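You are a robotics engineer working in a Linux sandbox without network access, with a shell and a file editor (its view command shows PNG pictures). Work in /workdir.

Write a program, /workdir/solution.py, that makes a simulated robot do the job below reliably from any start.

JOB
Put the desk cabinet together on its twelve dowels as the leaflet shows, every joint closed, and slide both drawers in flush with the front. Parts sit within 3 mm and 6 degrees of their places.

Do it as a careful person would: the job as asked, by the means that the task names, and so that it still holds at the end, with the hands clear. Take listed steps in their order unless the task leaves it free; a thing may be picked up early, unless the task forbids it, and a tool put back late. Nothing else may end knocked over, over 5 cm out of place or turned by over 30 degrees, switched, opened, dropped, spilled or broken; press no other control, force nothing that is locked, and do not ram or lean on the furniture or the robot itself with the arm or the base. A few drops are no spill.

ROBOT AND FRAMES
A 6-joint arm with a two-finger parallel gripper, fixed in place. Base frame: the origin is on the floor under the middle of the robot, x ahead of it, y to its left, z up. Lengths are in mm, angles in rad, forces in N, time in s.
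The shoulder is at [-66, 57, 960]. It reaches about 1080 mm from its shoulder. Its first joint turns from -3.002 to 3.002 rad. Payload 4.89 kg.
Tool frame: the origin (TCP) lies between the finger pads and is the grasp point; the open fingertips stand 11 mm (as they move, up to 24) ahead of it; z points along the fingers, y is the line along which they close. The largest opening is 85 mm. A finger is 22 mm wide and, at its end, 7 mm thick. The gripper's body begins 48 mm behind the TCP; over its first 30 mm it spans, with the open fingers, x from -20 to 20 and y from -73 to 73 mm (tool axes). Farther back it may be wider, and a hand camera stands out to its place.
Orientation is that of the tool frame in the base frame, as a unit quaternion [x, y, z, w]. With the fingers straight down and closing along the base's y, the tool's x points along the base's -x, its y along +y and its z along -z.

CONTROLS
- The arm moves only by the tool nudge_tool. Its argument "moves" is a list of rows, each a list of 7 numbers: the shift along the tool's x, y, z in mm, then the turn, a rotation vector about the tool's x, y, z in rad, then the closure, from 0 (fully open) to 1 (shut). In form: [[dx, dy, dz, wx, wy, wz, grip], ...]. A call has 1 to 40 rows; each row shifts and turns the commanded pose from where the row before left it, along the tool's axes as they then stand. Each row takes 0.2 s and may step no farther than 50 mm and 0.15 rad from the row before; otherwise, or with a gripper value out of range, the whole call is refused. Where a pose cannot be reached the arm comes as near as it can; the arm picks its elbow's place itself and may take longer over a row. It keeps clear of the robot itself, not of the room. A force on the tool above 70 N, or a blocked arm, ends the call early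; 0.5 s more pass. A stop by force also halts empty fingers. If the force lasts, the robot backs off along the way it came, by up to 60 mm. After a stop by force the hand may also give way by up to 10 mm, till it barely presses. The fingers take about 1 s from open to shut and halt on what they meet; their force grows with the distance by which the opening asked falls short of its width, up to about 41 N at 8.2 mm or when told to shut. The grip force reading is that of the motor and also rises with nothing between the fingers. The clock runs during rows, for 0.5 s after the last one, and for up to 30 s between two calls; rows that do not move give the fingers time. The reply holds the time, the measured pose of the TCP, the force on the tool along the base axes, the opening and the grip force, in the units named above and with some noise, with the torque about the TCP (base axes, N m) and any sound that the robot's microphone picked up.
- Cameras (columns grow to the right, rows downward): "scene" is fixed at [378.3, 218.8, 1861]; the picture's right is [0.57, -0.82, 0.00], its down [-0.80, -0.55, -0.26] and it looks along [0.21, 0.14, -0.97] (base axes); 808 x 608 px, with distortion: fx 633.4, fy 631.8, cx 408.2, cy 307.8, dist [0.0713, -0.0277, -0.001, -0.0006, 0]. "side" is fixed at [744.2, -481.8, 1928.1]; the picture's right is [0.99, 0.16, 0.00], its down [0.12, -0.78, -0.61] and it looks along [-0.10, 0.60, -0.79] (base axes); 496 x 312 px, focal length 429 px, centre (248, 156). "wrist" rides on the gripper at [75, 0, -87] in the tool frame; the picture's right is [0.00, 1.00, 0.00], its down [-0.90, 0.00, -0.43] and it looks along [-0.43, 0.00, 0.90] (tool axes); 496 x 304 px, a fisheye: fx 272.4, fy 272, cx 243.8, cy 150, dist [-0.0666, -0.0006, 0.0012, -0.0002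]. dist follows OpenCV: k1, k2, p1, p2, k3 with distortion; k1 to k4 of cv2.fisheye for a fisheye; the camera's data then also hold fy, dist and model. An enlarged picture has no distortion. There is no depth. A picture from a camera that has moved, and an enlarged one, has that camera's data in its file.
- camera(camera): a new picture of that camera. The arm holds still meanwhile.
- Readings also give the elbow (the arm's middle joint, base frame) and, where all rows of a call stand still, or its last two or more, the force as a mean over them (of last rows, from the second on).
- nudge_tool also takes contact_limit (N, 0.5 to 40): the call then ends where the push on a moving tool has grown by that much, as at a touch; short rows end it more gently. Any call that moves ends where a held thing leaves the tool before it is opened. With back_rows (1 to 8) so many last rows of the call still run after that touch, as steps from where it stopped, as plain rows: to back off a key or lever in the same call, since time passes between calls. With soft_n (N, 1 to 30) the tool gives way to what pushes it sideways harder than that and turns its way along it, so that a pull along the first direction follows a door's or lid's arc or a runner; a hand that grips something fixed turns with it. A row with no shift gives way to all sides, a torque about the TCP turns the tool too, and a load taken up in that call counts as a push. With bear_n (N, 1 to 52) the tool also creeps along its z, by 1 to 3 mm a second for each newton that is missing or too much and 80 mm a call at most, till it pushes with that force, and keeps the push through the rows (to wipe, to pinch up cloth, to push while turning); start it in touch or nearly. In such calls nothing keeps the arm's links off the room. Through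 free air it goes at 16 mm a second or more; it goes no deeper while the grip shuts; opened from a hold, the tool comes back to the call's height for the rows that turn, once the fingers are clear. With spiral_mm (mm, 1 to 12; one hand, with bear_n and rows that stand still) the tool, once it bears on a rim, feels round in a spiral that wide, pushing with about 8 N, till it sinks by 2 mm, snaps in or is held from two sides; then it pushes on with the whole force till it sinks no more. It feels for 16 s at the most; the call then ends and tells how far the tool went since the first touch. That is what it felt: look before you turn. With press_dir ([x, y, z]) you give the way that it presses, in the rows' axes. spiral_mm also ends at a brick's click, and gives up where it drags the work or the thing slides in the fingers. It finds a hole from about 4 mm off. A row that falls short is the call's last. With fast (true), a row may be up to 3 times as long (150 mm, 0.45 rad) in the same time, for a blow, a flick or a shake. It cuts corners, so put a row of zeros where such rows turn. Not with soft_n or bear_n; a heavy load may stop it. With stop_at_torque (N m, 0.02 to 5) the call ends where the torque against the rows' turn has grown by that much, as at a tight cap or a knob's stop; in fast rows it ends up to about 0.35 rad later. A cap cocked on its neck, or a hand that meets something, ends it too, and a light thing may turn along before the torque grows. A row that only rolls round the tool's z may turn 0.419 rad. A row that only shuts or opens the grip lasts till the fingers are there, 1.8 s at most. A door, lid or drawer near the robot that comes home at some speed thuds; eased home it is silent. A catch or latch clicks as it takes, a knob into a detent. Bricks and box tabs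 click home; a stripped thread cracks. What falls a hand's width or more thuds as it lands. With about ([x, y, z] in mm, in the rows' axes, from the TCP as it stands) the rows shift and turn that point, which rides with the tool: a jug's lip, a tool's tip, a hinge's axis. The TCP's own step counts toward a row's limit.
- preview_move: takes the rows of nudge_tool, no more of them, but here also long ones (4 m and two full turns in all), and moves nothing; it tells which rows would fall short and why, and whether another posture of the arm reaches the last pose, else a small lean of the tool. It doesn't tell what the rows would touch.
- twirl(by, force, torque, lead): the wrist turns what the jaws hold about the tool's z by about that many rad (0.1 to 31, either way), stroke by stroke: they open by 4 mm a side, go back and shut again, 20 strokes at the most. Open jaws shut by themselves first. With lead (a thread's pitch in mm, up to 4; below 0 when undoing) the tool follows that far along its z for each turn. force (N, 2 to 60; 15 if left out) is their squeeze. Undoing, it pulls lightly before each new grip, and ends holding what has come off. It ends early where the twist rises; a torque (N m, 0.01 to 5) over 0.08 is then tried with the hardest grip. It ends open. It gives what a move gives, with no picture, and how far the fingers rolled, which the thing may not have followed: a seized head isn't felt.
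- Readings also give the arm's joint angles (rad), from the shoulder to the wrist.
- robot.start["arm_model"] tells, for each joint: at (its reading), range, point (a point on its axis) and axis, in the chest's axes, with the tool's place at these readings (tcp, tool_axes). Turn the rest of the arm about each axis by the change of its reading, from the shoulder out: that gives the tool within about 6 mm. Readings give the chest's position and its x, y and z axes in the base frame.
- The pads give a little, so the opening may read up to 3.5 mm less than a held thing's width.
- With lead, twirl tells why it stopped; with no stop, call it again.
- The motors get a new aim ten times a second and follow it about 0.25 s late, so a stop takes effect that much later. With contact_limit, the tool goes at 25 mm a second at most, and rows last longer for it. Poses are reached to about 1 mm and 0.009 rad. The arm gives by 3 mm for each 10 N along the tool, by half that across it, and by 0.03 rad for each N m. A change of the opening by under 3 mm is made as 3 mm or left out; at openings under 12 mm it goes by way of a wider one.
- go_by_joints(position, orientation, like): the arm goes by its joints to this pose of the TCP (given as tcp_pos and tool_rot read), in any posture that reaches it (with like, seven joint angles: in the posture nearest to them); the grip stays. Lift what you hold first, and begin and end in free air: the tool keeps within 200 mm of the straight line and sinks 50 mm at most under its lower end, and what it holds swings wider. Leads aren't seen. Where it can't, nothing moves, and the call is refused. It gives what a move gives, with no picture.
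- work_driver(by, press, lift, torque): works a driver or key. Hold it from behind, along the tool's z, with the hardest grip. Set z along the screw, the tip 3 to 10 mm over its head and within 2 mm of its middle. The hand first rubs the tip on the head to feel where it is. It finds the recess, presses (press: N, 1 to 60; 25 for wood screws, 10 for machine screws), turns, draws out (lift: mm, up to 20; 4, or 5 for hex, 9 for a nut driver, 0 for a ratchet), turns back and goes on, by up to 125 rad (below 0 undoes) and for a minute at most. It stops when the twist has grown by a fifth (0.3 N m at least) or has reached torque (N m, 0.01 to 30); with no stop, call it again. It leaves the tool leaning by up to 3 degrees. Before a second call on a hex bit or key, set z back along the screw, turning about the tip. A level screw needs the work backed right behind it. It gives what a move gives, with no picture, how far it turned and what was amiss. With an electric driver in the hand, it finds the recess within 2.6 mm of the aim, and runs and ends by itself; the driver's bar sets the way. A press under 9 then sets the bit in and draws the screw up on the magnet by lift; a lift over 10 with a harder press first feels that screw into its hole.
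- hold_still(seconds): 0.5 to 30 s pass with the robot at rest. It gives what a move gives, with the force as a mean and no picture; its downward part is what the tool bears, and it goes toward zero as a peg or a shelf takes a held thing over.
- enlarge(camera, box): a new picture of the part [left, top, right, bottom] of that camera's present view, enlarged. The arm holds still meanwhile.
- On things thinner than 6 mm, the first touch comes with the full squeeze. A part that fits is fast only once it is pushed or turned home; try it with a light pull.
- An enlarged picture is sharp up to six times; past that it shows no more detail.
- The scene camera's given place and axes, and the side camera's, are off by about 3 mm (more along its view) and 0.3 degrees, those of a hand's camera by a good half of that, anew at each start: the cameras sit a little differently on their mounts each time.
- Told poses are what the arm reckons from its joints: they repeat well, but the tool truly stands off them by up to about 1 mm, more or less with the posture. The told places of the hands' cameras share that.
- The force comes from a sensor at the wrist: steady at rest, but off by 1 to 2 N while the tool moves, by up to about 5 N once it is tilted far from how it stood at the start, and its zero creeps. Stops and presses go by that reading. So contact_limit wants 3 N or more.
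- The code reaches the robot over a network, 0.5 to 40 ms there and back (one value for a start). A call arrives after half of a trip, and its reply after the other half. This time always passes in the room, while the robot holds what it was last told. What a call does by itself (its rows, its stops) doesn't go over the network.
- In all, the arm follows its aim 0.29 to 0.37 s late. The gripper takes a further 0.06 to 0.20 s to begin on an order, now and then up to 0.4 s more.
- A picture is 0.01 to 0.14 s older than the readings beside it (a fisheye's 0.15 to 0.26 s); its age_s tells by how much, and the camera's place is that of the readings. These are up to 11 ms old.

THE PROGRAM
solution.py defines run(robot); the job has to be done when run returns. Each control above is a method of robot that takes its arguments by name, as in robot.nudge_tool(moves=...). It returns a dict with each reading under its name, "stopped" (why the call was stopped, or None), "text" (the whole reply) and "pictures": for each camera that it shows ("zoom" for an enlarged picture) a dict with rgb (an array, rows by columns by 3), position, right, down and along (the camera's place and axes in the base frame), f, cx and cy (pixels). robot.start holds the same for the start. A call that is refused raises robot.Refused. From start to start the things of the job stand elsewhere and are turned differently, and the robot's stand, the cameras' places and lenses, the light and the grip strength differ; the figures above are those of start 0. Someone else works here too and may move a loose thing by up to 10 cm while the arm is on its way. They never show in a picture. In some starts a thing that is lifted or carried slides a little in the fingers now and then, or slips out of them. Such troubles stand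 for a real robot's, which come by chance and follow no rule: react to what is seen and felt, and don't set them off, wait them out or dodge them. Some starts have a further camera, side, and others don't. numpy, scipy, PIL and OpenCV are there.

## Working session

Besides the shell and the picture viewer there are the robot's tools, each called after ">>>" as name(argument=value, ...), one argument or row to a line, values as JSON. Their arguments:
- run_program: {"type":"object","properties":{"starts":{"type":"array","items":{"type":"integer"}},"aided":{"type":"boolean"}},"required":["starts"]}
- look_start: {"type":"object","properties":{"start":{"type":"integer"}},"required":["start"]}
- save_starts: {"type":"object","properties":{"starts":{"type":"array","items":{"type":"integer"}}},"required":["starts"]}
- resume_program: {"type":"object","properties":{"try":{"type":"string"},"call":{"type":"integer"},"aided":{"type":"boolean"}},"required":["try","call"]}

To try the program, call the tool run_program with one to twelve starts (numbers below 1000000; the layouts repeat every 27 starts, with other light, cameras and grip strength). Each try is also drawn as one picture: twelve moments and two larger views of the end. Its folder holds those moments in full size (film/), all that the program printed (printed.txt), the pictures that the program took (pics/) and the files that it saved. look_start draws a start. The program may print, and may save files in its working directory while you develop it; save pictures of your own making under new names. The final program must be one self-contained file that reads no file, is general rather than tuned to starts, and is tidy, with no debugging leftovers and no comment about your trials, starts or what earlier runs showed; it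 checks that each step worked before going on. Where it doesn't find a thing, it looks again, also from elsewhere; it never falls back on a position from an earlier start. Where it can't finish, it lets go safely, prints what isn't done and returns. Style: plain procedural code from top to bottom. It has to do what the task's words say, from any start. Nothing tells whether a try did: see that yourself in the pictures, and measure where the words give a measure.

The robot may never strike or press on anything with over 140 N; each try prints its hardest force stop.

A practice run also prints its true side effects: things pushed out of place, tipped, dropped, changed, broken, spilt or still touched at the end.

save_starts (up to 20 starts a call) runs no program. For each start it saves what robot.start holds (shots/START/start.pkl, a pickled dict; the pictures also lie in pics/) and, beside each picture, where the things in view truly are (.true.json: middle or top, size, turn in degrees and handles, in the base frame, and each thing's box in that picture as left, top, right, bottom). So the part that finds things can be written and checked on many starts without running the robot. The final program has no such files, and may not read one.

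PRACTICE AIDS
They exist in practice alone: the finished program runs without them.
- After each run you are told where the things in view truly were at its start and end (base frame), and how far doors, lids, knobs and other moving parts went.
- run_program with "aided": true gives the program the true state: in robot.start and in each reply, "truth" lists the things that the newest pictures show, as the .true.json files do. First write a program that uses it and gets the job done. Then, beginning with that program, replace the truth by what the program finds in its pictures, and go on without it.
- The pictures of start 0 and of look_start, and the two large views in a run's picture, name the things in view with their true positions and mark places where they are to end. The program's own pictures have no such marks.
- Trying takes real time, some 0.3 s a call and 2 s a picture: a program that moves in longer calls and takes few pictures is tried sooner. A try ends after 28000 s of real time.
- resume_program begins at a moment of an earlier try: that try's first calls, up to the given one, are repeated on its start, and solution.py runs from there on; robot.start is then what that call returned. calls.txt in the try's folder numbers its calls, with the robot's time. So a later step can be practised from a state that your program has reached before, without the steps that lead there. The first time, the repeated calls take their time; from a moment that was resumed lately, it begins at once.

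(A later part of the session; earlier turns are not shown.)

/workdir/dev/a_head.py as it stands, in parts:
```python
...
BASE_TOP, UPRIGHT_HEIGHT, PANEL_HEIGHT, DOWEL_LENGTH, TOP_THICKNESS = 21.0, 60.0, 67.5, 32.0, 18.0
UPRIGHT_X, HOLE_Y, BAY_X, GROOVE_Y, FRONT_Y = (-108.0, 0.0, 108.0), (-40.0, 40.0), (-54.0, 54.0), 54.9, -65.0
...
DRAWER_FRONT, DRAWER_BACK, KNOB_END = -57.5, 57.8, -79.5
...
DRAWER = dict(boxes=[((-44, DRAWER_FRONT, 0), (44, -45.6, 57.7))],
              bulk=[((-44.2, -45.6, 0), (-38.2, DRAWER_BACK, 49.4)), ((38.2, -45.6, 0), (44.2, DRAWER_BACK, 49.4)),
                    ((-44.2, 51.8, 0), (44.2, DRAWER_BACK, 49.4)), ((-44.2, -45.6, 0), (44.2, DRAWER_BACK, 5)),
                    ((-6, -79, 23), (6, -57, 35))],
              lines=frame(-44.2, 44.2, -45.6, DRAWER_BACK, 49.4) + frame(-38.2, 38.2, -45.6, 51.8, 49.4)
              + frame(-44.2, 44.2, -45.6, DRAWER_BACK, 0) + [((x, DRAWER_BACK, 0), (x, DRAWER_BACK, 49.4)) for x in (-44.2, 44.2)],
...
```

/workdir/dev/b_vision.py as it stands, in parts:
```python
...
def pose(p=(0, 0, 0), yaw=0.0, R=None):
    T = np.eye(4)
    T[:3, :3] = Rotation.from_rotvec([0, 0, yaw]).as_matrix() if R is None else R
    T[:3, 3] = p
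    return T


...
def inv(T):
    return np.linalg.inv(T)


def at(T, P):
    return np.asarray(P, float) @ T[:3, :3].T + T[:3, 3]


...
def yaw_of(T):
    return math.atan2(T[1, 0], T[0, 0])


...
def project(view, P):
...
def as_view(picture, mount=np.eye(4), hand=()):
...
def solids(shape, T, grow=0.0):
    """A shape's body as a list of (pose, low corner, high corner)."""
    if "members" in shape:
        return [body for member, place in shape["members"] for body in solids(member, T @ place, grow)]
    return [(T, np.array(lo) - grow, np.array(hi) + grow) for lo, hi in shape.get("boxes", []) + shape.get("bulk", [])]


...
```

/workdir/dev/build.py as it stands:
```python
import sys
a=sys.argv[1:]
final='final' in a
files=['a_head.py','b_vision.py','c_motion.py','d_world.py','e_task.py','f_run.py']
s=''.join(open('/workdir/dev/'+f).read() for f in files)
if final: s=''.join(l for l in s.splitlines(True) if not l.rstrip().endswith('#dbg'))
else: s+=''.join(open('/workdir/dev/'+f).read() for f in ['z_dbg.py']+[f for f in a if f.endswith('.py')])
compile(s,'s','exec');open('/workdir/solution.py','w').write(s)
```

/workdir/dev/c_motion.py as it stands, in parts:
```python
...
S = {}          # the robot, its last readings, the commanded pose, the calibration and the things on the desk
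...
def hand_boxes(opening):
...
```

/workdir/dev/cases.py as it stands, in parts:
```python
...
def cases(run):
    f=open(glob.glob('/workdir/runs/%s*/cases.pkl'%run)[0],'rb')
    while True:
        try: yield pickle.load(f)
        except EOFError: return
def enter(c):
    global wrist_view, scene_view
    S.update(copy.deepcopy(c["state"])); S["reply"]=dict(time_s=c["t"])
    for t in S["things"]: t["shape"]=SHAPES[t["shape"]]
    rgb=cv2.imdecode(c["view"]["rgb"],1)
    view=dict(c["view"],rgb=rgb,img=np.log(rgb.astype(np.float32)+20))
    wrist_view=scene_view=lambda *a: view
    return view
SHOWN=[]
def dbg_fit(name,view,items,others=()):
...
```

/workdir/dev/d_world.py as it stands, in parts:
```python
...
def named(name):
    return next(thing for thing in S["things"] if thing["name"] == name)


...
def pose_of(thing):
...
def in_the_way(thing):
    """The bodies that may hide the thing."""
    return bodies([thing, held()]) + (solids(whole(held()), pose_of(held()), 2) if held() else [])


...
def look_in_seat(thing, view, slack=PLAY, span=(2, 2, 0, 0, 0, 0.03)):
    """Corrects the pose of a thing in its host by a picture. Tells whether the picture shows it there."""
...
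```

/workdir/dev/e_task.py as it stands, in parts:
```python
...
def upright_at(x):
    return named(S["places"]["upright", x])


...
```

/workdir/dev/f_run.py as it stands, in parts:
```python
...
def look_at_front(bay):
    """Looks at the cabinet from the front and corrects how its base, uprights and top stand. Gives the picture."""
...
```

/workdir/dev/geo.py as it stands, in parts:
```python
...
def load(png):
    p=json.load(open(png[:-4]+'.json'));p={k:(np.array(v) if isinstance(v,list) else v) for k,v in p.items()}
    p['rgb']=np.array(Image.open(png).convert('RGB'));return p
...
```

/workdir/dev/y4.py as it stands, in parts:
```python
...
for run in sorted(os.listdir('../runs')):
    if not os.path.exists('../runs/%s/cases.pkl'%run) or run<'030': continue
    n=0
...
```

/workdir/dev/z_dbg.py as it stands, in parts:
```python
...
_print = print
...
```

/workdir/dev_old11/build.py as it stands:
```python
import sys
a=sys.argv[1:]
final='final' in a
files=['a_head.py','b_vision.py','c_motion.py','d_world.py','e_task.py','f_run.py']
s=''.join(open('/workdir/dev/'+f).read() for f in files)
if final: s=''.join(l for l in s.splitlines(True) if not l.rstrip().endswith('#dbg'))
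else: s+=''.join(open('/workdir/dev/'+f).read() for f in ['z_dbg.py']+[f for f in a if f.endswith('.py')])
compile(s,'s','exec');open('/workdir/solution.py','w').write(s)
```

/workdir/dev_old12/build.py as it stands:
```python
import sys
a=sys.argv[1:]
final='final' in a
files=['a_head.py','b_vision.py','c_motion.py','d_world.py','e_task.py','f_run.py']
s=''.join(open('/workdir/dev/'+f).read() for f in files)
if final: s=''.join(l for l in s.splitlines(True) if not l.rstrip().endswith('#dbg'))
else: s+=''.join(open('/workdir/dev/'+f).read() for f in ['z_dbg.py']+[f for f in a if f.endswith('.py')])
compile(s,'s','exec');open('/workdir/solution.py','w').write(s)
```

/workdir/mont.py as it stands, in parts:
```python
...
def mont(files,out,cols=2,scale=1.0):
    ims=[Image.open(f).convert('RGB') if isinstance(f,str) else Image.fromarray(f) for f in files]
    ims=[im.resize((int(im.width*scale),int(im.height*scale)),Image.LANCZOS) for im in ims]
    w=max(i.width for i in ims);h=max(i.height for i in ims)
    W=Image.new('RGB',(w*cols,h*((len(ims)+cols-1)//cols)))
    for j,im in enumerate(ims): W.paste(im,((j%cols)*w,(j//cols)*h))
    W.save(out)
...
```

```bash
cd /workdir/dev; python3 build.py; cat > y5.py <<'E'
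exec(open('cases.py').read())
import json
def picview(run,k):
    p=json.load(open('../runs/%s/pics/%03d_zoom.json'%(run,k))); p["rgb"]=cv2.imread('../runs/%s/pics/%03d_zoom.png'%(run,k))[...,::-1].copy()
    view=as_view(p,S["mount"]); view["tool"]=view["T"]@inv(S["mount"])@inv(S["eye"])
    view["hand"]=solids(dict(boxes=hand_boxes(S["opening"])),view["tool"],1.0); view["rgb"]=p["rgb"]; S["tool"]=view["tool"]
    return view
if __name__=="__main__":
    def view_of(*a): pass
    c=[c for c in cases('059_start2021') if abs(c["t"]-867)<1.5][0]; enter(c)
    drawer=named("yellow drawer"); ims=[]
    for k,guess in ((508,40),(514,4),(519,4),(524,-.2),(529,-.8),(534,-1.4),(540,-2),(545,-2.6)):
        v=picview('058_start2021',k); wrist_view=lambda *a: v
        view=look_at_front(-54)
        drawer["seat"]=pose((drawer["seat"][0,3],FRONT_Y-guess-DRAWER_FRONT,BASE_TOP),yaw_of(drawer["seat"]))
        look_in_seat(drawer, view, [1, 3, 0, 0, 0, 0.01], (1, 10, 0, 0, 0, 0))
        _print(k,"PROUD",FRONT_Y - at(drawer["seat"], (0, DRAWER_FRONT, 0))[1], [named(n)["seat"][:3,3] for n in ("top",)], [upright_at(x)["seat"][:3,3] for x in UPRIGHT_X])
        dbg_fit(str(k),view,[(DRAWER,pose_of(drawer))],in_the_way(drawer))
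    mont([im[120:360,330:700] for im in SHOWN[1::2]][2:],'../pics/a.png',2,1.8)
E
python3 y5.py | grep "PROUD\|drawer"
```

```text
[867]   seat yellow drawer [-0.6 -0.2  0. ] [0.  0.  0.6] 0.9
508 PROUD 40.22699819781525 [array([ 0.4,  1.2, 80.7])] [array([-107.8,    2.1,   20.8]), array([ 0.4,  1.5, 20.7]), array([106.3,  -0.5,  20.7])]
[867]   seat yellow drawer [-0.1 -2.7  0. ] [ 0.   0.  -1.5] 0.8
514 PROUD 6.700019424926737 [array([ 0.3,  1.4, 80.7])] [array([-107.8,    2.2,   20.8]), array([ 0.1,  0.8, 20.7]), array([105.8,  -0.6,  20.6])]
[867]   seat yellow drawer [-0.  -0.8  0. ] [ 0.   0.  -2.3] 0.81
519 PROUD 4.784516130198739 [array([ 0.1,  0.9, 80.7])] [array([-107.8,    2.2,   20.8]), array([ 0.1,  0.7, 20.6]), array([105.6,  -0.5,  20.6])]
[867]   seat yellow drawer [ 0.2 -2.5  0. ] [0.  0.  0.5] 0.83
524 PROUD 2.316604399298228 [array([ 0.3,  1.3, 80.6])] [array([-107.8,    2.2,   20.8]), array([-0.1,  0.7, 20.6]), array([105.5,  -0.5,  20.6])]
[867]   seat yellow drawer [-1.2 -9.7  0. ] [0.  0.  0.8] 0.6
529 PROUD 8.929090185484455 [array([-0.3,  1.4, 80.6])] [array([-107.6,    2.2,   20.8]), array([-0.6,  0.7, 20.5]), array([105.3,  -0.7,  20.6])]
[867]   seat yellow drawer [ -0.2 -10.3   0. ] [ 0.  0. -1.] 0.61
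534 PROUD 8.938862373846916 [array([-0.4,  1.4, 80.6])] [array([-107.7,    2.1,   20.8]), array([-0.6,  0.7, 20.5]), array([105.1,  -0.8,  20.6])]
[867]   seat yellow drawer [-0.8  2.   0. ] [0.  0.  1.8] 0.52
540 PROUD -4.025772947289788 [array([-0.3,  1.7, 80.7])] [array([-107.7,    2. ,   20.8]), array([-0.5,  0.8, 20.5]), array([105.2,  -0.3,  20.6])]
[867]   seat yellow drawer [-0.3  1.2  0. ] [0.  0.  1.8] 0.54
545 PROUD -3.8112994789257186 [array([-0.4,  1.4, 80.8])] [array([-107.7,    2. ,   20.8]), array([-0.5,  0.9, 20.5]), array([105. ,  -0.6,  20.6])]
```

View /workdir/pics/a.png

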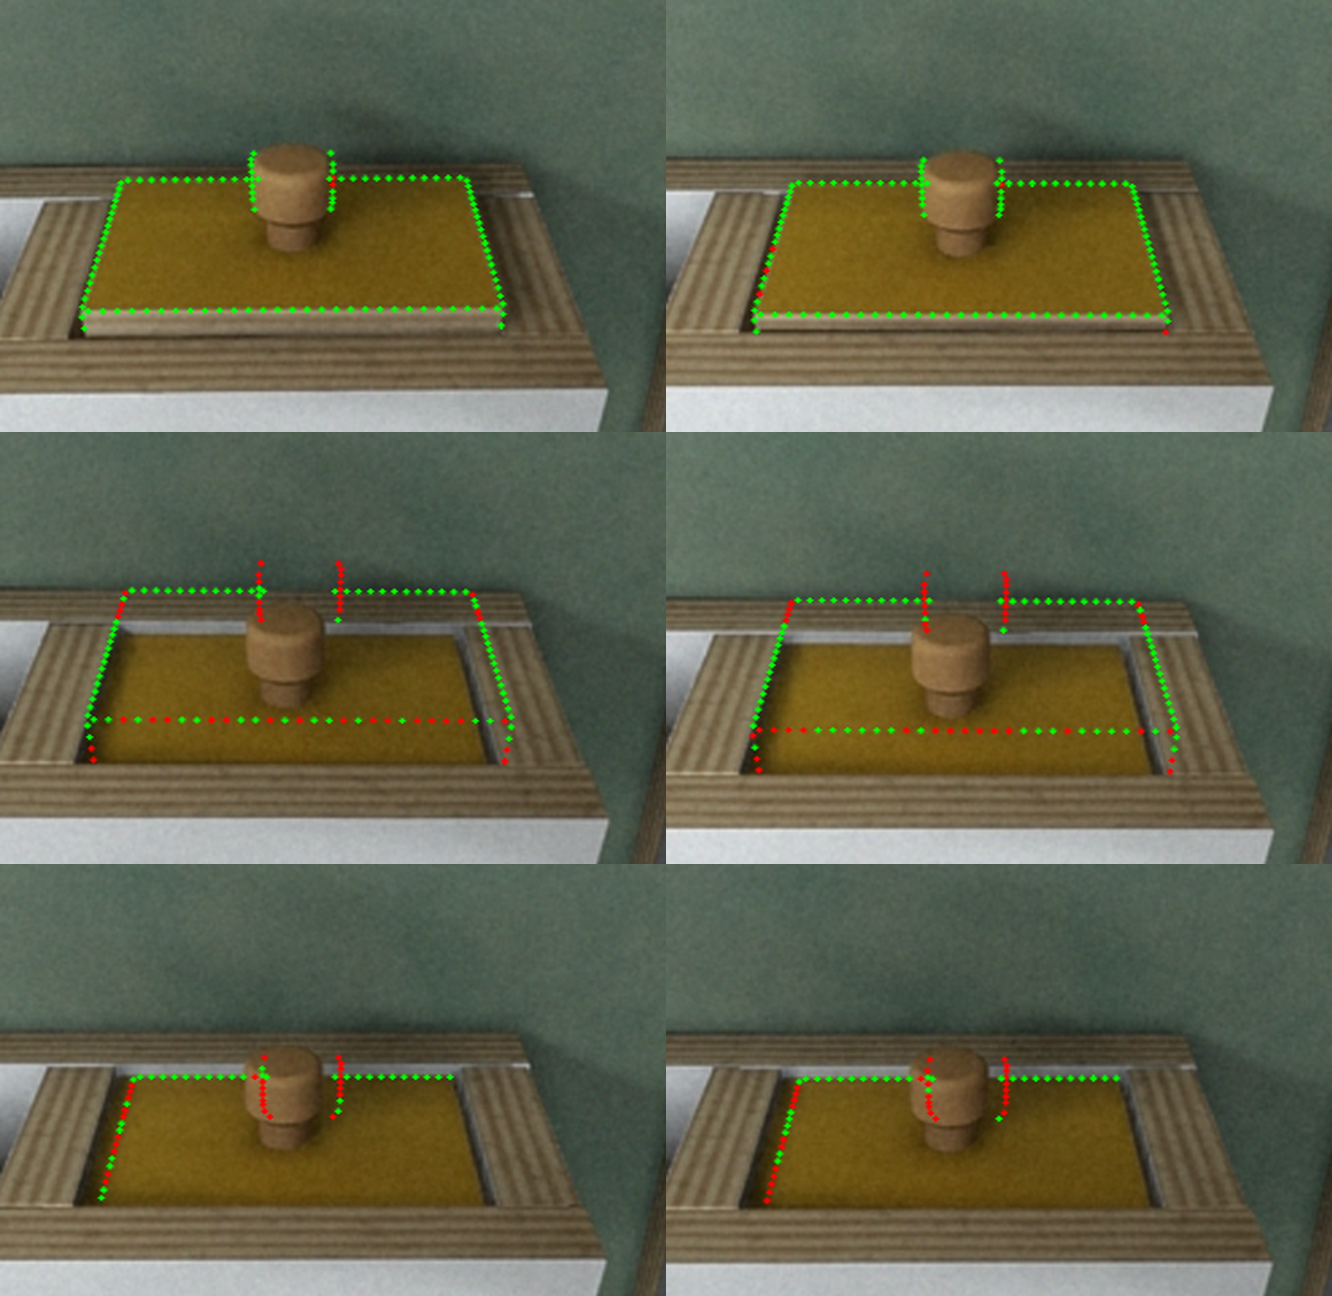

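```bash
cd /workdir; for f in runs/0[3-5]*/log.txt; do [ $f \> runs/034 ] || continue; a=$(sed -n '/=== step [0-9]* top/,/=== step [0-9]* drawer/p' $f | grep "look base" | head -1 | sed 's/.*look base//'); b=$(sed -n '/=== step [0-9]* top/,/=== step [0-9]* drawer/p' $f | grep "lowered" | sed 's/.*lowered//; s/\[.*//' | tr -d '\n'); c=$(sed -n '/=== step [0-9]* drawer/,$p' $f | grep "look base" | head -1 | sed 's/.*look base//'); [ -n "$a" ] && printf "%-14s %-30s next %-30s L %s\n" $(echo $f | cut -d/ -f2) "$a" "$c" "$b"; done
cd dev; cat > y6.py <<'E'
exec(open('y5.py').read().split('if __name__')[0])
import os
def view_of(*a): pass
def dbg(*a): pass
def dbg_fit(*a): pass
OUT=[]
def rec(tag,view,bay,old):
    p=np.arange(-30,60,0.25); T=named("base")["T"]
    P=at(T,[[(bay+x,FRONT_Y-q,BASE_TOP) for q in p] for x in (-32,-29,-26,-23,-20,-17,17,20,23,26,29,32)])
    uv=project(view,P).astype(np.float32)
    OUT.append((tag,bay,old,cv2.remap(view["img"],uv[...,0],uv[...,1],cv2.INTER_LINEAR),at(inv(T),view["T"][:3,3])))
for run in sorted(os.listdir('../runs'))[int(sys.argv[1])::2]:
    if not os.path.exists('../runs/%s/cases.pkl'%run) or run<'038' or run[:3]=='044': continue
    log=[(float(l[1:l.index(']')]),float(l.split()[-1])) for l in open('../runs/%s/log.txt'%run) if '  proud' in l]
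    for c in cases(run):
        if c["caller"]!="look_at_front": continue
        old=[p for t,p in log if -0.6<t-c["t"]<1.3]
        if not old: continue
        v=enter(c); bay=54*np.sign(at(inv(named("base")["T"]),v["T"][:3,3])[0])
        look_at_front(bay); rec((run,c["t"]),v,bay,old[0])
if sys.argv[1]=='0':
    c=[c for c in cases('059_start2021') if abs(c["t"]-867)<1.5][0]; enter(c)
    for k,old in ((508,40.2),(514,6.7),(519,4.8),(524,2.3),(529,-4),(534,-4),(540,-4),(545,-4),(556,-4),(561,-4)):
        v=picview('058_start2021',k); wrist_view=lambda *a: v
        look_at_front(-54); rec(('058',k),v,-54,old)
pickle.dump(OUT,open('/tmp/prof%s.pkl'%sys.argv[1],'wb')); _print(len(OUT))
E
export OMP_NUM_THREADS=1; time (python3 y6.py 0 & python3 y6.py 1; wait)
```

```text
034_start27     [-0.1 -0.1 -0.4] 2 0.83       next  [-0.5 -0.  -0.4] -4 0.82      L  -0.6 
034_start28     [-0.7 -0.3  0.5] 1 0.8        next  [-0.2  0.5  0.1] 0 0.85       L  1.4 
034_start29     [-0.9  0.1  0.5] -2 0.79      next  [-0.  -0.1  0. ] 5 0.82       L  -0.2 
034_start31     [-0.7 -0.3 -0.6] -1 0.75      next  [ 0.8 -0.3 -0.6] -3 0.82      L  4.1 
034_start35     [ 0.2 -0.8  0.1] 0 0.88       next  [0.4 0.9 0.1] 0 0.86          L  -0.2 
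034_start37     [-0.4  0.4 -0.5] -2 0.82      next  [-0.6 -0.6 -0.4] 1 0.88       L  10.2 
034_start38     [-1.2  0.5  0.5] -4 0.84      next  [ 0.4 -0.6 -0. ] 2 0.83       L  -0.0 
034_start40     [ 0.7 -1.3 -1.3] 0 0.78       next  [ 0.1 -0.2 -0.4] -1 0.89      L  0.1 
038_start54     [ 0.2  0.2 -0.8] -2 0.88      next  [-0.1  0.5 -0.2] -3 0.85      L  -0.4 
038_start56     [ 0.7  0.6 -0.3] 4 0.8        next  [-0.1 -0.7 -0.3] -1 0.84      L  -0.0 
038_start57     [0.2 0.2 0.2] 0 0.88          next  [ 0.3 -0.4  0. ] 2 0.87       L  -0.2 
038_start59     [-0.6  0.3  0.6] 2 0.82       next  [ 0.4  0.4 -0.2] 0 0.86       L  5.8 
038_start60     [-0.1  0.3 -0.3] -2 0.88      next  [-0.5 -0.   0.3] 4 0.85       L  0.8 
038_start63     [ 0.1 -0.9 -0.1] 3 0.84       next                                L  11.1 
038_start64     [ 0.  -0.6  0.4] -3 0.81      next  [ 0.1  0.5 -0.3] 4 0.83       L  0.0 
038_start65     [-1.2  0.5  0.7] -3 0.86      next  [ 1.1 -0.7 -0. ] 2 0.81       L  -0.4 
038_start67     [ 0.4 -1.  -0.6] 2 0.79       next  [ 0.   0.5 -0.2] 1 0.82       L  10.5 
038_start85     [-0.6  0.4  0.5] 0 0.83       next  [ 1.3 -0.   0. ] -1 0.84      L  5.1 
039_start63     [-0.6  1.1 -0.4] -4 0.82      next  [ 0.4  0.6 -0.5] 0 0.83       L  12.1  6.9  7.5  12.4  7.1  6.1  11.5  -0.2  0.2  -0.0  -0.4 
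039_start65     [-0.9  0.1  0.2] -2 0.86      next  [ 0.4 -0.4 -0.1] 7 0.84       L  11.4  -0.4  9.5  11.4  -0.4  -0.5  11.5  10.0  9.9  10.6  -0.7  -0.5 
040_start117    [-0.   0.2 -0. ] -1 0.86      next  [-0.2 -0.   0. ] 4 0.85       L  0.2 
040_start55     [-0.6  0.9  0.2] 5 0.77       next  [0.9 0.  0.1] -1 0.88         L  11.4 
040_start58     [-1.  -0.6  0.6] 1 0.81       next  [ 1.3  0.5 -0.1] -5 0.85      L  10.6 
040_start62     [ 0.1 -0.1  0.4] -4 0.87      next  [-0.  -0.1 -0.1] 4 0.86       L  -0.1 
040_start86     [-0.5 -0.2 -0.4] 2 0.8        next  [-0.7 -0.  -0.4] -4 0.76      L  11.6  -0.6 
040_start88     [-0.8  0.   0.2] 0 0.78       next  [0.1 0.  0.4] 0 0.88          L  0.1 
040_start90     [-0.1  0.2 -0.5] 0 0.85       next  [ 0.5  0.2 -0.1] 1 0.82       L  6.0 
040_start92     [-2.   1.   0.5] -1 0.85      next  [ 0.7 -0.4 -0.5] 5 0.72       L  11.7  -0.0 
040_start93     [-0.9  0.2  1.1] -2 0.87      next  [ 0.9 -0.7  0.1] 2 0.88       L  -0.0 
040_start94     [-0.2 -1.3 -0.7] -2 0.75      next  [ 0.1  0.9 -0.2] 1 0.77       L  -0.8 
043_start15     [0.8 0.6 0.2] 3 0.85          next  [-1.2 -0.4 -0.3] 0 0.84       L  11.2 
043_start20     [-0.7  0.1  0.2] 1 0.73       next  [-0.3  0.5 -0.5] -7 0.77      L  -0.5 
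047_start15     [0.7 0.6 0.1] 4 0.84          next  [-1.1 -0.2 -0.2] 0 0.84       L  11.1 
049_start24     [ 0.2 -0.2 -0. ] -1 0.83      next  [-0.7 -0.2 -0.5] 3 0.84       L  10.3 
049_start25     [ 0.3  0.6 -0.8] 1 0.75       next  [-0.4 -0.1 -0.3] -4 0.84      L  9.7 
049_start531    [-0.3  0.9 -0.3] -4 0.85      next  [-0.4 -0.5 -0.2] 7 0.84       L  10.1 
057_start26     [-1.  -1.   0.1] 1 0.82       next  [-1.7 -1.4  0.1] 15 0.85      L  4.9  2.8  1.8 
057_start53     [-0.3 -0.1 -0.2] 0 0.82       next  [ 0.1 -0.   0.1] 0 0.88       L  -0.4 
059_start1998   [-0.4 -0.2  0.3] -3 0.85      next  [-0.4 -0.6 -0.8] 2 0.85       L  -1.0 
059_start2003   [-2.4 -2.   2.7] 3 0.71       next  [ 2.   2.  -0.6] -4 0.77      L  11.9  0.1 
059_start2021   [-0.5  0.4  0.1] -1 0.81      next  [ 0.5  0.1 -0.4] 2 0.88       L  -0.3 
0
10
real	0m2.787s
user	0m2.754s
sys	0m0.824s
```

```bash
cd /workdir && wc -l dev/[a-f]_*.py dev/z_dbg.py && cat dev/f_run.py
```

```text
    89 dev/a_head.py
   385 dev/b_vision.py
   311 dev/c_motion.py
   522 dev/d_world.py
   719 dev/e_task.py
   358 dev/f_run.py
   130 dev/z_dbg.py
  2514 total


# ---------------------------------------------------------------- dowels, uprights, back panels and top

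def part_for(place, shape):
    """The part that is meant for this place; at first, the nearest one of its kind that is left."""
    if place not in S["places"]:
        left = [thing for thing in S["things"] if thing["shape"] is shape and thing["name"] not in S["places"].values()]
        S["places"][place] = min(left, key=lambda thing: distance(known(thing)[:3, 3]) if pose_of(thing) is not None else 1e4)["name"]
    return named(S["places"][place])


def uprights_beside(bay):
    return [upright_at(x) for x in UPRIGHT_X if abs(x - bay) < 60]


def between_uprights(bay, y):
    """The middle between the two uprights of a bay, at this depth."""
    return np.mean([T[0, 3] + T[0, 0] / T[1, 0] * (y - T[1, 3]) for T in (upright["seat"] for upright in uprights_beside(bay))])


def insert(thing, way_in, turns, depth, force, beside=(), aside=0):
    """Takes the thing and puts it into the cabinet, unless it is there."""
    base = named("base")
    if thing["host"] != "base":
        path = [known(base) @ seat for seat in way_in()]
        take(thing, [path[-1] @ turn for turn in turns], path[0] @ inv(path[-1]))
        if not put_in(base, way_in, turns, depth, force, beside, aside):
            raise Trouble("the %s did not go in" % thing["name"])


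def drive_home(thing, seat, points, force, edge=None):
    """Presses on these points of a thing that is in the cabinet until it is down on its seat."""
    base = named("base")
    for _ in range(3):
        above = max(0.0, thing["seat"][2, 3] - seat[2, 3])
        lacks = [push_home(at(known(base) @ seat, point), above, force, edge) for point in points]
        if min(lacks) < -3:
            raise lose(thing, "is not in its place", known(base) @ seat)
        thing["seat"][2, 3] = seat[2, 3] + (max(lacks) - 0.5 if max(lacks) > 1.2 else 0)
        if max(lacks) <= 1.2:
            return
        force = min(1.25 * force, 62)
    if max(lacks) > 2.2:
        raise lose(thing, "stands %.1f mm proud" % max(lacks), known(thing))


def fit_dowel(x, y, upper):
    dowel = part_for(("dowel", x, y, upper), DOWEL)

    def seat(depth):
        if upper:
            mouth = min(at(upright_at(x)["seat"], [(end, 0, UPRIGHT_HEIGHT) for end in HOLE_Y]), key=lambda p: abs(p[1] - y))
            return pose(mouth - [0, 0, depth])
        return shift(x, y, BASE_TOP - depth)

    base, turns = named("base"), [pose(yaw=k * math.pi / 6) for k in range(12)]
    dowel["hole"] = known(base) @ seat(9)
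    if not dowel["host"] and dowel["T"] is not None:    # one that has slipped into its hole by itself stays there
        off = inv(base["T"] @ seat(0)) @ dowel["T"]
        dbg("  dowel from its hole", off[:3, 3], tilt_of(off)) #dbg
        if np.linalg.norm(at(off, (0, 0, 16))[:2]) < 3 and off[2, 3] < -4 and tilt_of(off) < 0.15:
            dowel.update(host="base", seat=seat(-off[2, 3]))
    insert(dowel, lambda: straight_down(seat(9), 9), turns, 9, 16, [upright_at(x)] if upper else [])
    dowel["stands on"] = upright_at(x)["name"] if upper else None
    drive_home(dowel, seat(UPRIGHT_HOLE_DEPTH if upper else BASE_HOLE_DEPTH), [(0, 0, DOWEL_LENGTH)], 48)


def fit_upright(x):
    upright, depth = part_for(("upright", x), UPRIGHT), DOWEL_LENGTH - BASE_HOLE_DEPTH
    insert(upright, lambda: straight_down(upright_seat(x), depth), HALF_TURNS, depth, 18)
    drive_home(upright, upright_seat(x), [(0, 0, UPRIGHT_HEIGHT)], 30)


def fit_panel(bay):
    """The panel just fits between the uprights, so it goes down between them askew, is set straight, and then goes to its groove."""
    panel = part_for(("panel", bay), PANEL)
    racked = guests(named("rack"))
    if racked and not panel["host"] and gap(points_on(PANEL, known(panel), 20), solids(BASE, known(named("base")), 70)) > 0:
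        panel = racked[0]    # one that has fallen needs the rack to be stood up in, so it comes last
        S["places"]["panel", bay] = panel["name"]

    def place(y, z, yaw=0.0):
        x = between_uprights(bay, y)
        return pose((np.clip(x, bay - 0.4, bay + 0.4) if y == GROOVE_Y else x, y, BASE_TOP + z), yaw)

    def way_in():
        return [place(35, UPRIGHT_HEIGHT + 16, 0.5), place(35, 5, 0.5), place(35, 5), place(GROOVE_Y, 5), place(GROOVE_Y, -GROOVE_DEPTH)]

    insert(panel, way_in, HALF_TURNS, GROOVE_DEPTH, 12, uprights_beside(bay))
    drive_home(panel, way_in()[-1], [(0, 0, PANEL_HEIGHT)], 20, edge=yaw_of(known(named("base"))))


def fit_top():
    top, depth = named("top"), DOWEL_LENGTH - UPRIGHT_HOLE_DEPTH

    def seat():
        middle = np.mean([upright_at(x)["seat"][:2, 3] for x in UPRIGHT_X], 0)
        return pose(np.r_[middle, BASE_TOP + UPRIGHT_HEIGHT])

    insert(top, lambda: straight_down(seat(), depth), HALF_TURNS, depth, 25, aside=165)
    drive_home(top, seat(), [(x, 0, TOP_THICKNESS) for x in (-98, 98)], 40)


# ---------------------------------------------------------------- the drawers

def tell_drawers():
    """Tells the drawers apart by the colour of one's front, against its plain wooden rim."""
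    drawers = sorted((thing for thing in S["things"] if thing["shape"] is DRAWER), key=lambda thing: distance(known(thing)[:3, 3]))
    drawers = drawers[::-1] if S["troubles"] % 2 else drawers
    drawer = drawers[0]
    yaw = yaw_of(drawer["T"]) + QUARTER
    outer = math.cos(yaw - bearing(drawer["T"][:3, 3])) > 0
    view_of(at(drawer["T"], (0, -50, 40)), yaw if outer else yaw + math.pi, 250)
    view = look(drawer)

    def warmth(points):
        points = at(drawer["T"], points)
        points = points[~hidden(view["T"][:3, 3], points, bodies() + view["hand"])]
        if len(points) < 4:
            raise Trouble("the drawer's front is hidden")
        uv = project(view, points).astype(np.float32)
        colour = np.median(cv2.remap(view["img"], uv[None, :, 0], uv[None, :, 1], cv2.INTER_LINEAR)[0], 0)
        return colour[0] - colour[2]

    across = np.arange(-32, 33, 8)
    front = warmth([(x, y, z) for x in across for y in (DRAWER_FRONT - 0.3, -45.3) for z in (44, 50)])
    front -= warmth([(x, -51.5, 58) for x in across])
    dbg("front colour", front) #dbg
    if abs(front) < 0.15:
        raise Trouble("the drawer's colour is not clear")
    for thing, bay in zip(drawers, BAY_X if front > 0 else BAY_X[::-1]):
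        thing["name"] = "yellow drawer" if bay < 0 else "teal drawer"
        S["places"]["drawer", bay] = thing["name"]


def look_at_front(bay):
    """Looks at the cabinet from the front and corrects how its base, uprights and top stand. Gives the picture."""
    base = named("base")
    view_of(at(known(base), (bay, FRONT_Y - 10, 50)), yaw_of(base["T"]) + QUARTER, 220)
    view = look(base)
    look_at_parts(base, [named("top")] + [upright_at(x) for x in UPRIGHT_X], view, None)
    return view


def start_drawer(drawer, bay):
    """Carries the drawer into its bay far enough to stay there by itself.

    The uprights have play and may leave the bay too narrow, so one back corner goes in first and pushes its upright aside."""
    base = named("base")

    def place(depth, lift=4, aside=0, side=0):
        askew = about((44.2 * side, DRAWER_BACK, 0), (0, 0, 0.1 * side))
        return known(base) @ shift(bay + aside * side, FRONT_Y + depth - DRAWER_BACK, BASE_TOP + lift) @ askew

    def reached():
        return at(inv(known(base)) @ pose_of(drawer), (0, DRAWER_BACK, 0))[1] - FRONT_Y

    for other in [thing for thing in S["things"] if thing["shape"] is DRAWER and not thing["host"] and thing is not drawer]:
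        if not held() and gap(points_on(drawer_lane([bay]), known(base), 12), solids(DRAWER, known(other))) < 16:
            survey()
            move_thing(other)
            if gap(points_on(drawer_lane([bay]), known(base), 12), solids(DRAWER, known(other))) < 8:
                raise Trouble("the %s is in the way" % other["name"])
    if not held():
        look_at_front(bay)
    take(drawer, [place(75, 1)], place(-14) @ inv(place(75, 1)))
    travel(tool_for(place(-14)))
    for side in np.sign(bay) * np.array([-1, 1, -1]):
        look_in_hand()
        move([tool_for(place(-6, 4, -3, side))], 10)
        try:
            if not touch(tool_for(place(4.4, 4, -3, side)), 3.5, 1.5):
                touch(tool_for(place(4.4, 4, 3, side)), 3.5, 1)
                dbg("  corner", (inv(place(4.4, 4, 0, side)) @ pose_of(drawer))[:3, 3], S["force"]) #dbg
                touch(pose(13 * pose_of(drawer)[:3, 1]) @ S["aim"], 4.5, 1.5)
            dbg("  drawer depth", round(reached(), 1), S["force"]) #dbg
            if reached() > 9.5:
                touch(tool_for(place(20)), 9, 2)
                touch(tool_for(place(75, 1.5)), 7, 4)
            dbg("  drawer depth", round(reached(), 1), S["force"]) #dbg
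            if reached() > 70 and touch(raised(S["aim"], -9), 3, 1.5):
                dbg("  rests at", (inv(place(75, 0)) @ pose_of(drawer))[:3, 3]) #dbg
                return let_go(base, inv(base["T"]) @ place(reached(), 0))
        finally:
            if drawer is held():
                touch(pose(-(reached() + 14) * pose_of(drawer)[:3, 1]) @ S["aim"], 25, 5)
        move([tool_for(place(-14))], 8, rest=3)
    raise Trouble("the %s did not go into its bay" % drawer["name"])


def push_drawer(drawer, by):
    """Pushes the drawer in by its knob, with the side of the shut fingers."""
    T = known(named("base"))
    inward = T[:3, 1]
    tip = at(pose_of(drawer), (0, KNOB_END - 11, 24 + fingertip(0)))
    tools = [pointing_down(tip, yaw_of(T) + turn) for turn in (QUARTER, -QUARTER)]
    tool = min(tools, key=lambda T: abs(posture(T)[5] - posture(S["aim"])[5]) + 10 * (not reachable(T, 4)))
    travel(pose(-6 * inward) @ tool, 0)
    touch(pose(by * inward) @ tool, 12 + 6 * S["troubles"], 3 if by > 6 else 1)
    drawer["seat"] = shift(y=(S["tool"][:3, 3] - tip) @ inward) @ drawer["seat"]
    move([pose(-10 * inward) @ S["aim"]], 10)


def pull_drawer(drawer, by):
    """Pulls the drawer out by its knob."""
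    base = named("base")
    grip = plan(drawer, [known(drawer)], np.eye(4), grips_of(KNOB))
    if not grip or not pick(drawer, grip, 0):
        raise Trouble("the %s could not be taken by its knob" % drawer["name"])
    try:
        touch(pose(-by * base["T"][:3, 1]) @ S["aim"], 15, 1)
    finally:
        let_go(base, inv(base["T"]) @ pose_of(drawer))


def make_flush(bay, within):
    """Moves the drawer until its front is flush with the cabinet's. Gives the number of moves that it took."""
    drawer = named(S["places"]["drawer", bay])
    lost_motion = 0.2
    for moves in range(8):
        S["grip"] = SHUT
        view = look_at_front(bay)
        drawer["seat"] = pose(np.r_[drawer["seat"][:2, 3], BASE_TOP], yaw_of(drawer["seat"]))    # it lies level on the base
        if not any(look_in_seat(drawer, view, [1, 3, 0, 0, 0, 0.01], (1, span, 0, 0, 0, 0)) for span in (10, 45)):
            raise lose(drawer, "is not seen in its bay")
        proud = FRONT_Y - at(drawer["seat"], (0, DRAWER_FRONT, 0))[1]
        dbg("  proud", round(proud, 2)) #dbg
        if abs(proud) < within + 0.1 * moves:
            return moves
        if proud > 7:
            push_drawer(drawer, proud - 4)
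        elif proud > 0:
            push_drawer(drawer, proud + lost_motion)
            lost_motion += 0.6
        else:
            pull_drawer(drawer, -proud)
    raise Trouble("the %s does not stay flush" % drawer["name"])


def fit_drawer(bay):
    if ("drawer", bay) not in S["places"]:
        tell_drawers()
    drawer = named(S["places"]["drawer", bay])
    if drawer["host"] != "base":
        start_drawer(drawer, bay)
    make_flush(bay, 0.8)


def check_drawers():
    """One drawer may move while the other is pushed, so both are looked at until neither needs a move."""
    if all(sum(make_flush(bay, 1.4) for bay in BAY_X) for _ in range(4)):
        raise Trouble("the drawers do not stay flush")


# ---------------------------------------------------------------- the whole job

def return_rack():
    """Puts the rack back, if it had to be moved."""
    rack = named("rack")
    if "home" in rack and (rack is held() or np.linalg.norm((known(rack) - rack["home"])[:2, 3]) > 20):
        take(rack, [rack["home"]], LIFT)
        set_down(rack["home"])


def find_all():
    survey()
    calibrate()


def hole_under(thing):
    """For a held dowel that is still over the hole it came from, or already over the one it is meant for: its pose there. Else None."""
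    holes = [thing["hole"], thing["T"]] if "hole" in thing else []
    return next((T for T in holes if np.linalg.norm((T - pose_of(thing))[:2, 3]) < 60), None)


def recover():
    """Gets the hand into free air after trouble and looks where everything is."""
    note(S["robot"].hold_still(seconds=1.5))
    S.update(aim=S["tool"], adrift=True)
    if held() and (S["grip"] != SHUT or S["opening"] < held()["grip"]["width"] / 2):
        lose(held(), "fell", hole_under(held()))
    if not held() and S["grip"] == SHUT and S["opening"] > 2:    # something is caught in the fingers: it is set down right here
        touch(raised(S["aim"], min(0.0, S["desk"] + 30 - S["aim"][2, 3])), 3.5)
        set_grip(min(FULL_OPENING, S["opening"] + 17), 1)
    if held():
        touch(raised(S["aim"], 25), 15, 5)
        look_in_hand()
    else:
        touch(S["aim"] @ shift(z=-35), 15, 5)
    survey()
    if held() and S["troubles"] % 2 == 0:
        move_thing(held())


def give_up():
    """Sets down what the hand holds and gets it clear of the desk."""
    for _ in range(3):
        try:
            recover()
            if held() and not move_thing(held()):
                spot = free_spots(held(), np.eye(4))[0][:3, 3]
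                travel(pointing_down(spot + [0, 0, 180], bearing(spot)))
                touch(raised(S["aim"], -160), 3.5)
                let_go(None, pose_of(held()))
            return park()
        except (Trouble, S["robot"].Refused, ValueError, IndexError) as trouble:
            print("letting go: %s" % trouble)


def begin(robot):
    S.clear()
    S.update(robot=robot, things=[], places={}, grips={}, troubles=0, desk=DESK_HEIGHT, mount=np.eye(4), scene_error=np.eye(4),
             grip=FULL_OPENING, adrift=True, begun=0.0)
    note(robot.start)
    learn_arm(robot.start)
    pictures = robot.start["pictures"]
    S.update(aim=S["tool"], lens=pictures["wrist"], eye=inv(S["tool"]) @ as_view(pictures["wrist"])["T"], overview=as_view(pictures["scene"]))
    for name, shape in [("leaflet", LEAFLET), ("top", TOP), ("base", BASE), ("drawer 1", DRAWER), ("drawer 2", DRAWER), ("dowel block", HOLDER),
                        ("rack", RACK), ("upright 1", UPRIGHT), ("upright 2", UPRIGHT), ("upright 3", UPRIGHT)]:
        add_thing(name, shape)
    for k, p in enumerate(HOLDER_SEATS):
        add_thing("dowel %d" % (k + 1), DOWEL, "dowel block", pose(p))
    for k, p in enumerate(RACK_SEATS):
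        add_thing("back panel %d" % (k + 1), PANEL, "rack", pose(p))


def run(robot):
    begin(robot)
    steps = [("find the parts", find_all, ())]
    steps += [("lower dowel", fit_dowel, (x, y, False)) for x in UPRIGHT_X for y in HOLE_Y]
    steps += [("middle upright", fit_upright, (0,)), ("bring the cabinet within reach", settle_cabinet, (False,))]
    steps += [("outer upright", fit_upright, (x,)) for x in UPRIGHT_X[::2]]
    steps += [("make room for the drawers", settle_cabinet, (True,))]
    steps += [("back panel", fit_panel, (x,)) for x in BAY_X]
    steps += [("upper dowel", fit_dowel, (x, y, True)) for x in UPRIGHT_X for y in HOLE_Y]
    steps += [("top", fit_top, ())] + [("drawer", fit_drawer, (x,)) for x in BAY_X]
    steps += [("put the rack back", return_rack, ()), ("check the drawers", check_drawers, ()), ("clear the hand", park, ())]
    first = dbg_resume(robot) #dbg
    for k, (name, task, where) in enumerate(steps):
        if k < first: continue #dbg
        dbg_step(k, name, where) #dbg
        S["begun"] = S["reply"]["time_s"]
        for attempt in itertools.takewhile(lambda _: not overdue(), range(7)):
            S["troubles"] = attempt
            try:
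                if attempt:
                    recover()
                task(*where)
                break
            except (Trouble, robot.Refused, ValueError, IndexError) as trouble:
                print("%s: %s" % (name, trouble))
                dbg_error(trouble) #dbg
        else:
            give_up()
            print("Not done: " + ", ".join(name for name, _, _ in steps[k:]))
            return
    print("The cabinet is together and both drawers are in.")
```

```bash
cd /workdir && cat dev/a_head.py
```

```text
"""Puts the desk cabinet together in the leaflet's order and slides both drawers in.

Every part is found by fitting the edges of its shape to pictures: the scene camera tells roughly where it is,
the wrist camera tells exactly, also how it sits in the fingers. Lengths are in mm, poses are 4 x 4 matrices.
"""
import functools
import itertools
import math

import cv2
import numpy as np
from scipy import ndimage, optimize
from scipy.spatial.transform import Rotation

# ---------------------------------------------------------------- the parts' shapes
# A shape's origin is the middle of its foot. The cabinet's x runs from left to right, its y from front to back.
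# boxes have edges and a body, bulk only a body; rods are (end, end, radius), rings (middle, axis, radius).
# A ring that shows only as an outline also has the slopes of the two faces that meet in it, in degrees from its axis.
# holds are (place of the fingertips, closing axis, width, cost); pinches are the same for a thing that lies on its -y side,
# told by the pads' lowest corner. nudges are turns that the closing fingers can give a thing, flips those that leave it the same.
# rests are the ways in which a part can come to rest (shift, turn), from the proper one to the least handy.
# tips are turns that spill what has fallen into it, strokes the lengths by which it may be shoved.

X, Y, UP = (1, 0, 0), (0, 1, 0), (0, 0, 1)
BASE_TOP, UPRIGHT_HEIGHT, PANEL_HEIGHT, DOWEL_LENGTH, TOP_THICKNESS = 21.0, 60.0, 67.5, 32.0, 18.0
UPRIGHT_X, HOLE_Y, BAY_X, GROOVE_Y, FRONT_Y = (-108.0, 0.0, 108.0), (-40.0, 40.0), (-54.0, 54.0), 54.9, -65.0
BASE_HOLE_DEPTH, UPRIGHT_HOLE_DEPTH, GROOVE_DEPTH, RACK_DEPTH = 13.0, 20.0, 8.6, 15.6
DRAWER_FRONT, DRAWER_BACK, KNOB_END = -57.5, 57.8, -79.5
QUARTER, STANDING = math.pi / 2, (0, 0, 0, 0, 0, 0)


def loop(points):
    return [(points[i - 1], points[i]) for i in range(len(points))]


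def frame(x0, x1, y0, y1, z):
    return loop([(x0, y0, z), (x1, y0, z), (x1, y1, z), (x0, y1, z)])


BASE = dict(boxes=[((-117, -65, 3.5), (117, 65, BASE_TOP))],
            rings=[((x, y, BASE_TOP), UP, 5.1) for x in UPRIGHT_X for y in HOLE_Y],
            lines=frame(-99, -9, 52.7, 57.1, BASE_TOP) + frame(9, 99, 52.7, 57.1, BASE_TOP), period=2 * math.pi)
UPRIGHT = dict(boxes=[((-65, -9, 0), (65, 9, UPRIGHT_HEIGHT))],
               rings=[((x, 0, z), (0, 0, up), 5.2) for x in HOLE_Y for z, up in ((0, -1), (UPRIGHT_HEIGHT, 1))], pitch=3.0, period=math.pi,
               holds=[((x, 0, 35), Y, 18, abs(x) / 60) for x in (0, -22, 22, -44, 44)],
               pinches=[((x, y, 30), UP, UPRIGHT_HEIGHT, 1 + abs(x + 5) / 50 + (y + 8.5) / 6) for x in (10, -5, -20, -35) for y in (-8.5, -1)],
               nudges=[(a, 0, 0) for a in (-0.22, 0.22, -0.44, 0.44)], flips=[X, Y],
               rests=[STANDING, (-30, 0, 65, 0, QUARTER, 0), (0, 30, 9, QUARTER, 0, 0)])
PANEL = dict(boxes=[((-44.3, -2.05, 0), (44.3, 2.05, PANEL_HEIGHT))], pitch=2.5, period=math.pi,
             holds=[((x, 0, z), Y, 4.1, abs(x) / 40 + (z - 45) / 30) for x in (0, -14, 14, -28, 28) for z in (45, 53)],
             pinches=[((x, -2.05, 33.75), UP, PANEL_HEIGHT, 1 + abs(x + 5) / 40) for x in (8, -5, -18, -30)], flips=[X, Y],
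             rests=[STANDING, (-33.75, 0, 44.3, 0, QUARTER, 0), (0, 33.75, 2.05, QUARTER, 0, 0)])
PANEL_CORNERS = dict(lines=[((x, -1.4, z), (x, 1.4, z)) for x in (-44.3, 44.3) for z in (0, PANEL_HEIGHT)], pitch=0.35)
HELD_PANEL = dict(members=[(dict(PANEL, pitch=12.0), np.eye(4)), (PANEL_CORNERS, np.eye(4))])    # seen edge-on, its corners tell most
TOP = dict(boxes=[((-117, -65, 0), (117, 65, TOP_THICKNESS)), ((-69.5, 10.2, 18), (69.5, 21.8, 43.3)), ((-69.5, -21.8, 18), (69.5, -10.2, 43.3))],
           period=math.pi, holds=[((x, 0, z), Y, 43.6, (x / 18) ** 2 / 2 + (z - 22) / 30) for x in (0, -10, 10, -22, 22) for z in (22, 26, 30)],
           nudges=[(0, 0, a) for a in (-0.3, 0.3, -0.6, 0.6)], rests=[STANDING], tips=[(0, -0.9, 0), (0, 0.9, 0)],
           strokes=[18, 35, 50, 70, 110, 150])
DRAWER = dict(boxes=[((-44, DRAWER_FRONT, 0), (44, -45.6, 57.7))],
              bulk=[((-44.2, -45.6, 0), (-38.2, DRAWER_BACK, 49.4)), ((38.2, -45.6, 0), (44.2, DRAWER_BACK, 49.4)),
                    ((-44.2, 51.8, 0), (44.2, DRAWER_BACK, 49.4)), ((-44.2, -45.6, 0), (44.2, DRAWER_BACK, 5)),
                    ((-6, -79, 23), (6, -57, 35))],
              lines=frame(-44.2, 44.2, -45.6, DRAWER_BACK, 49.4) + frame(-38.2, 38.2, -45.6, 51.8, 49.4)
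              + frame(-44.2, 44.2, -45.6, DRAWER_BACK, 0) + [((x, DRAWER_BACK, 0), (x, DRAWER_BACK, 49.4)) for x in (-44.2, 44.2)],
              rods=[((0, -67, 28.9), (0, -77, 28.9), 8.95)],
              rings=[((0, -77.3, 28.9), (0, -1, 0), 8.95, 0, 45), ((0, -66.5, 28.9), (0, 1, 0), 8.95, 0, 45)], pitch=3.0, period=2 * math.pi,
              holds=[((0, -51.5, z), Y, 12, (z - 44) / 20) for z in (44, 47)] + [((0, 54.8, 30), Y, 6, 0.8)]
              + [((x, y, z), X, 6, abs(y + 9) / 40 + (z - 23) / 20) for x in (-41.2, 41.2) for y in (-24, -9, 2, 12, 24) for z in (29, 39)],
              rests=[STANDING, (-25, 0, 44.2, 0, QUARTER, 0), (25, 0, 44.2, 0, -QUARTER, 0), (0, -25, DRAWER_BACK, -QUARTER, 0, 0)],
              tips=[(0, -2.05, 0), (0, 2.05, 0), (-2.05, 0, 0), (2.05, 0, 0)])
KNOB = dict(DRAWER, holds=[((0, y, 20), X, 18, 0) for y in (-76, -80)])
DOWEL = dict(bulk=[((-3.4, -3.4, 1), (3.4, 3.4, 31))], rods=[((0, 0, 1.6), (0, 0, 30.4), 5.0)],
             rings=[((0, 0, 16 + up * z), (0, 0, up), *ring) for z, *ring in ((16, 3.4), (16, 3.4, 45, 90), (14.4, 5.0, 0, 45)) for up in (-1, 1)],
             period=math.pi,
             holds=[((0, 0, z), (math.cos(k * math.pi / 8), math.sin(k * math.pi / 8), 0), 10, (z - 17) / 20) for k in range(8) for z in (17, 21)],
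             pinches=[((0, -5, z), X, 10, 1 + (z - 22) / 20) for z in (22, 24.5, 27, 29)] + [((x, -5, 16), UP, 32, 2) for x in (-3, 3)], flips=[Y],
             rests=[STANDING, (0, 16, 5, QUARTER, 0, 0)])
BARE_DOWEL = dict(DOWEL, rings=DOWEL["rings"][2:])    # its outline, without the faint rims of its ends
HOLDER = dict(boxes=[((-80, -60, 0), (80, 60, 17.5))], period=math.pi)
HOLDER_SEATS = [(x, y, 6.0) for y in (-40, 0, 40) for x in (-60, -20, 20, 60)]
RACK = dict(boxes=[((-30, -45, 0), (30, 45, 21.8))], lines=[((-30, y, 21.8), (30, y, 21.8)) for y in (-27.6, -22.4, 22.4, 27.6)],
            pitch=3.0, period=math.pi,
            holds=[((0, y, 11), X, 60, 0) for y in (-39, 39)] + [((0, 0, 5), X, 60, 0)], rests=[STANDING], strokes=[35])
RACK_SEATS, RACK_PLAY = [(0, -25, 6.2), (0, 25, 6.2)], 0.1
LEAFLET = dict(lines=loop([(-211, 130, 230), (-211, 0, 4), (211, 0, 4), (211, 130, 230)])[1:],
               bulk=[((-210, 1 + 13 * k, 0), (210, 250, 23 * (k + 1))) for k in range(12)], pitch=8.0, period=2 * math.pi)

EDGE_CONTRAST = 0.02
DESK_HEIGHT = 740.0    # the usual height; it only seeds the first fit, the desk itself is measured
```

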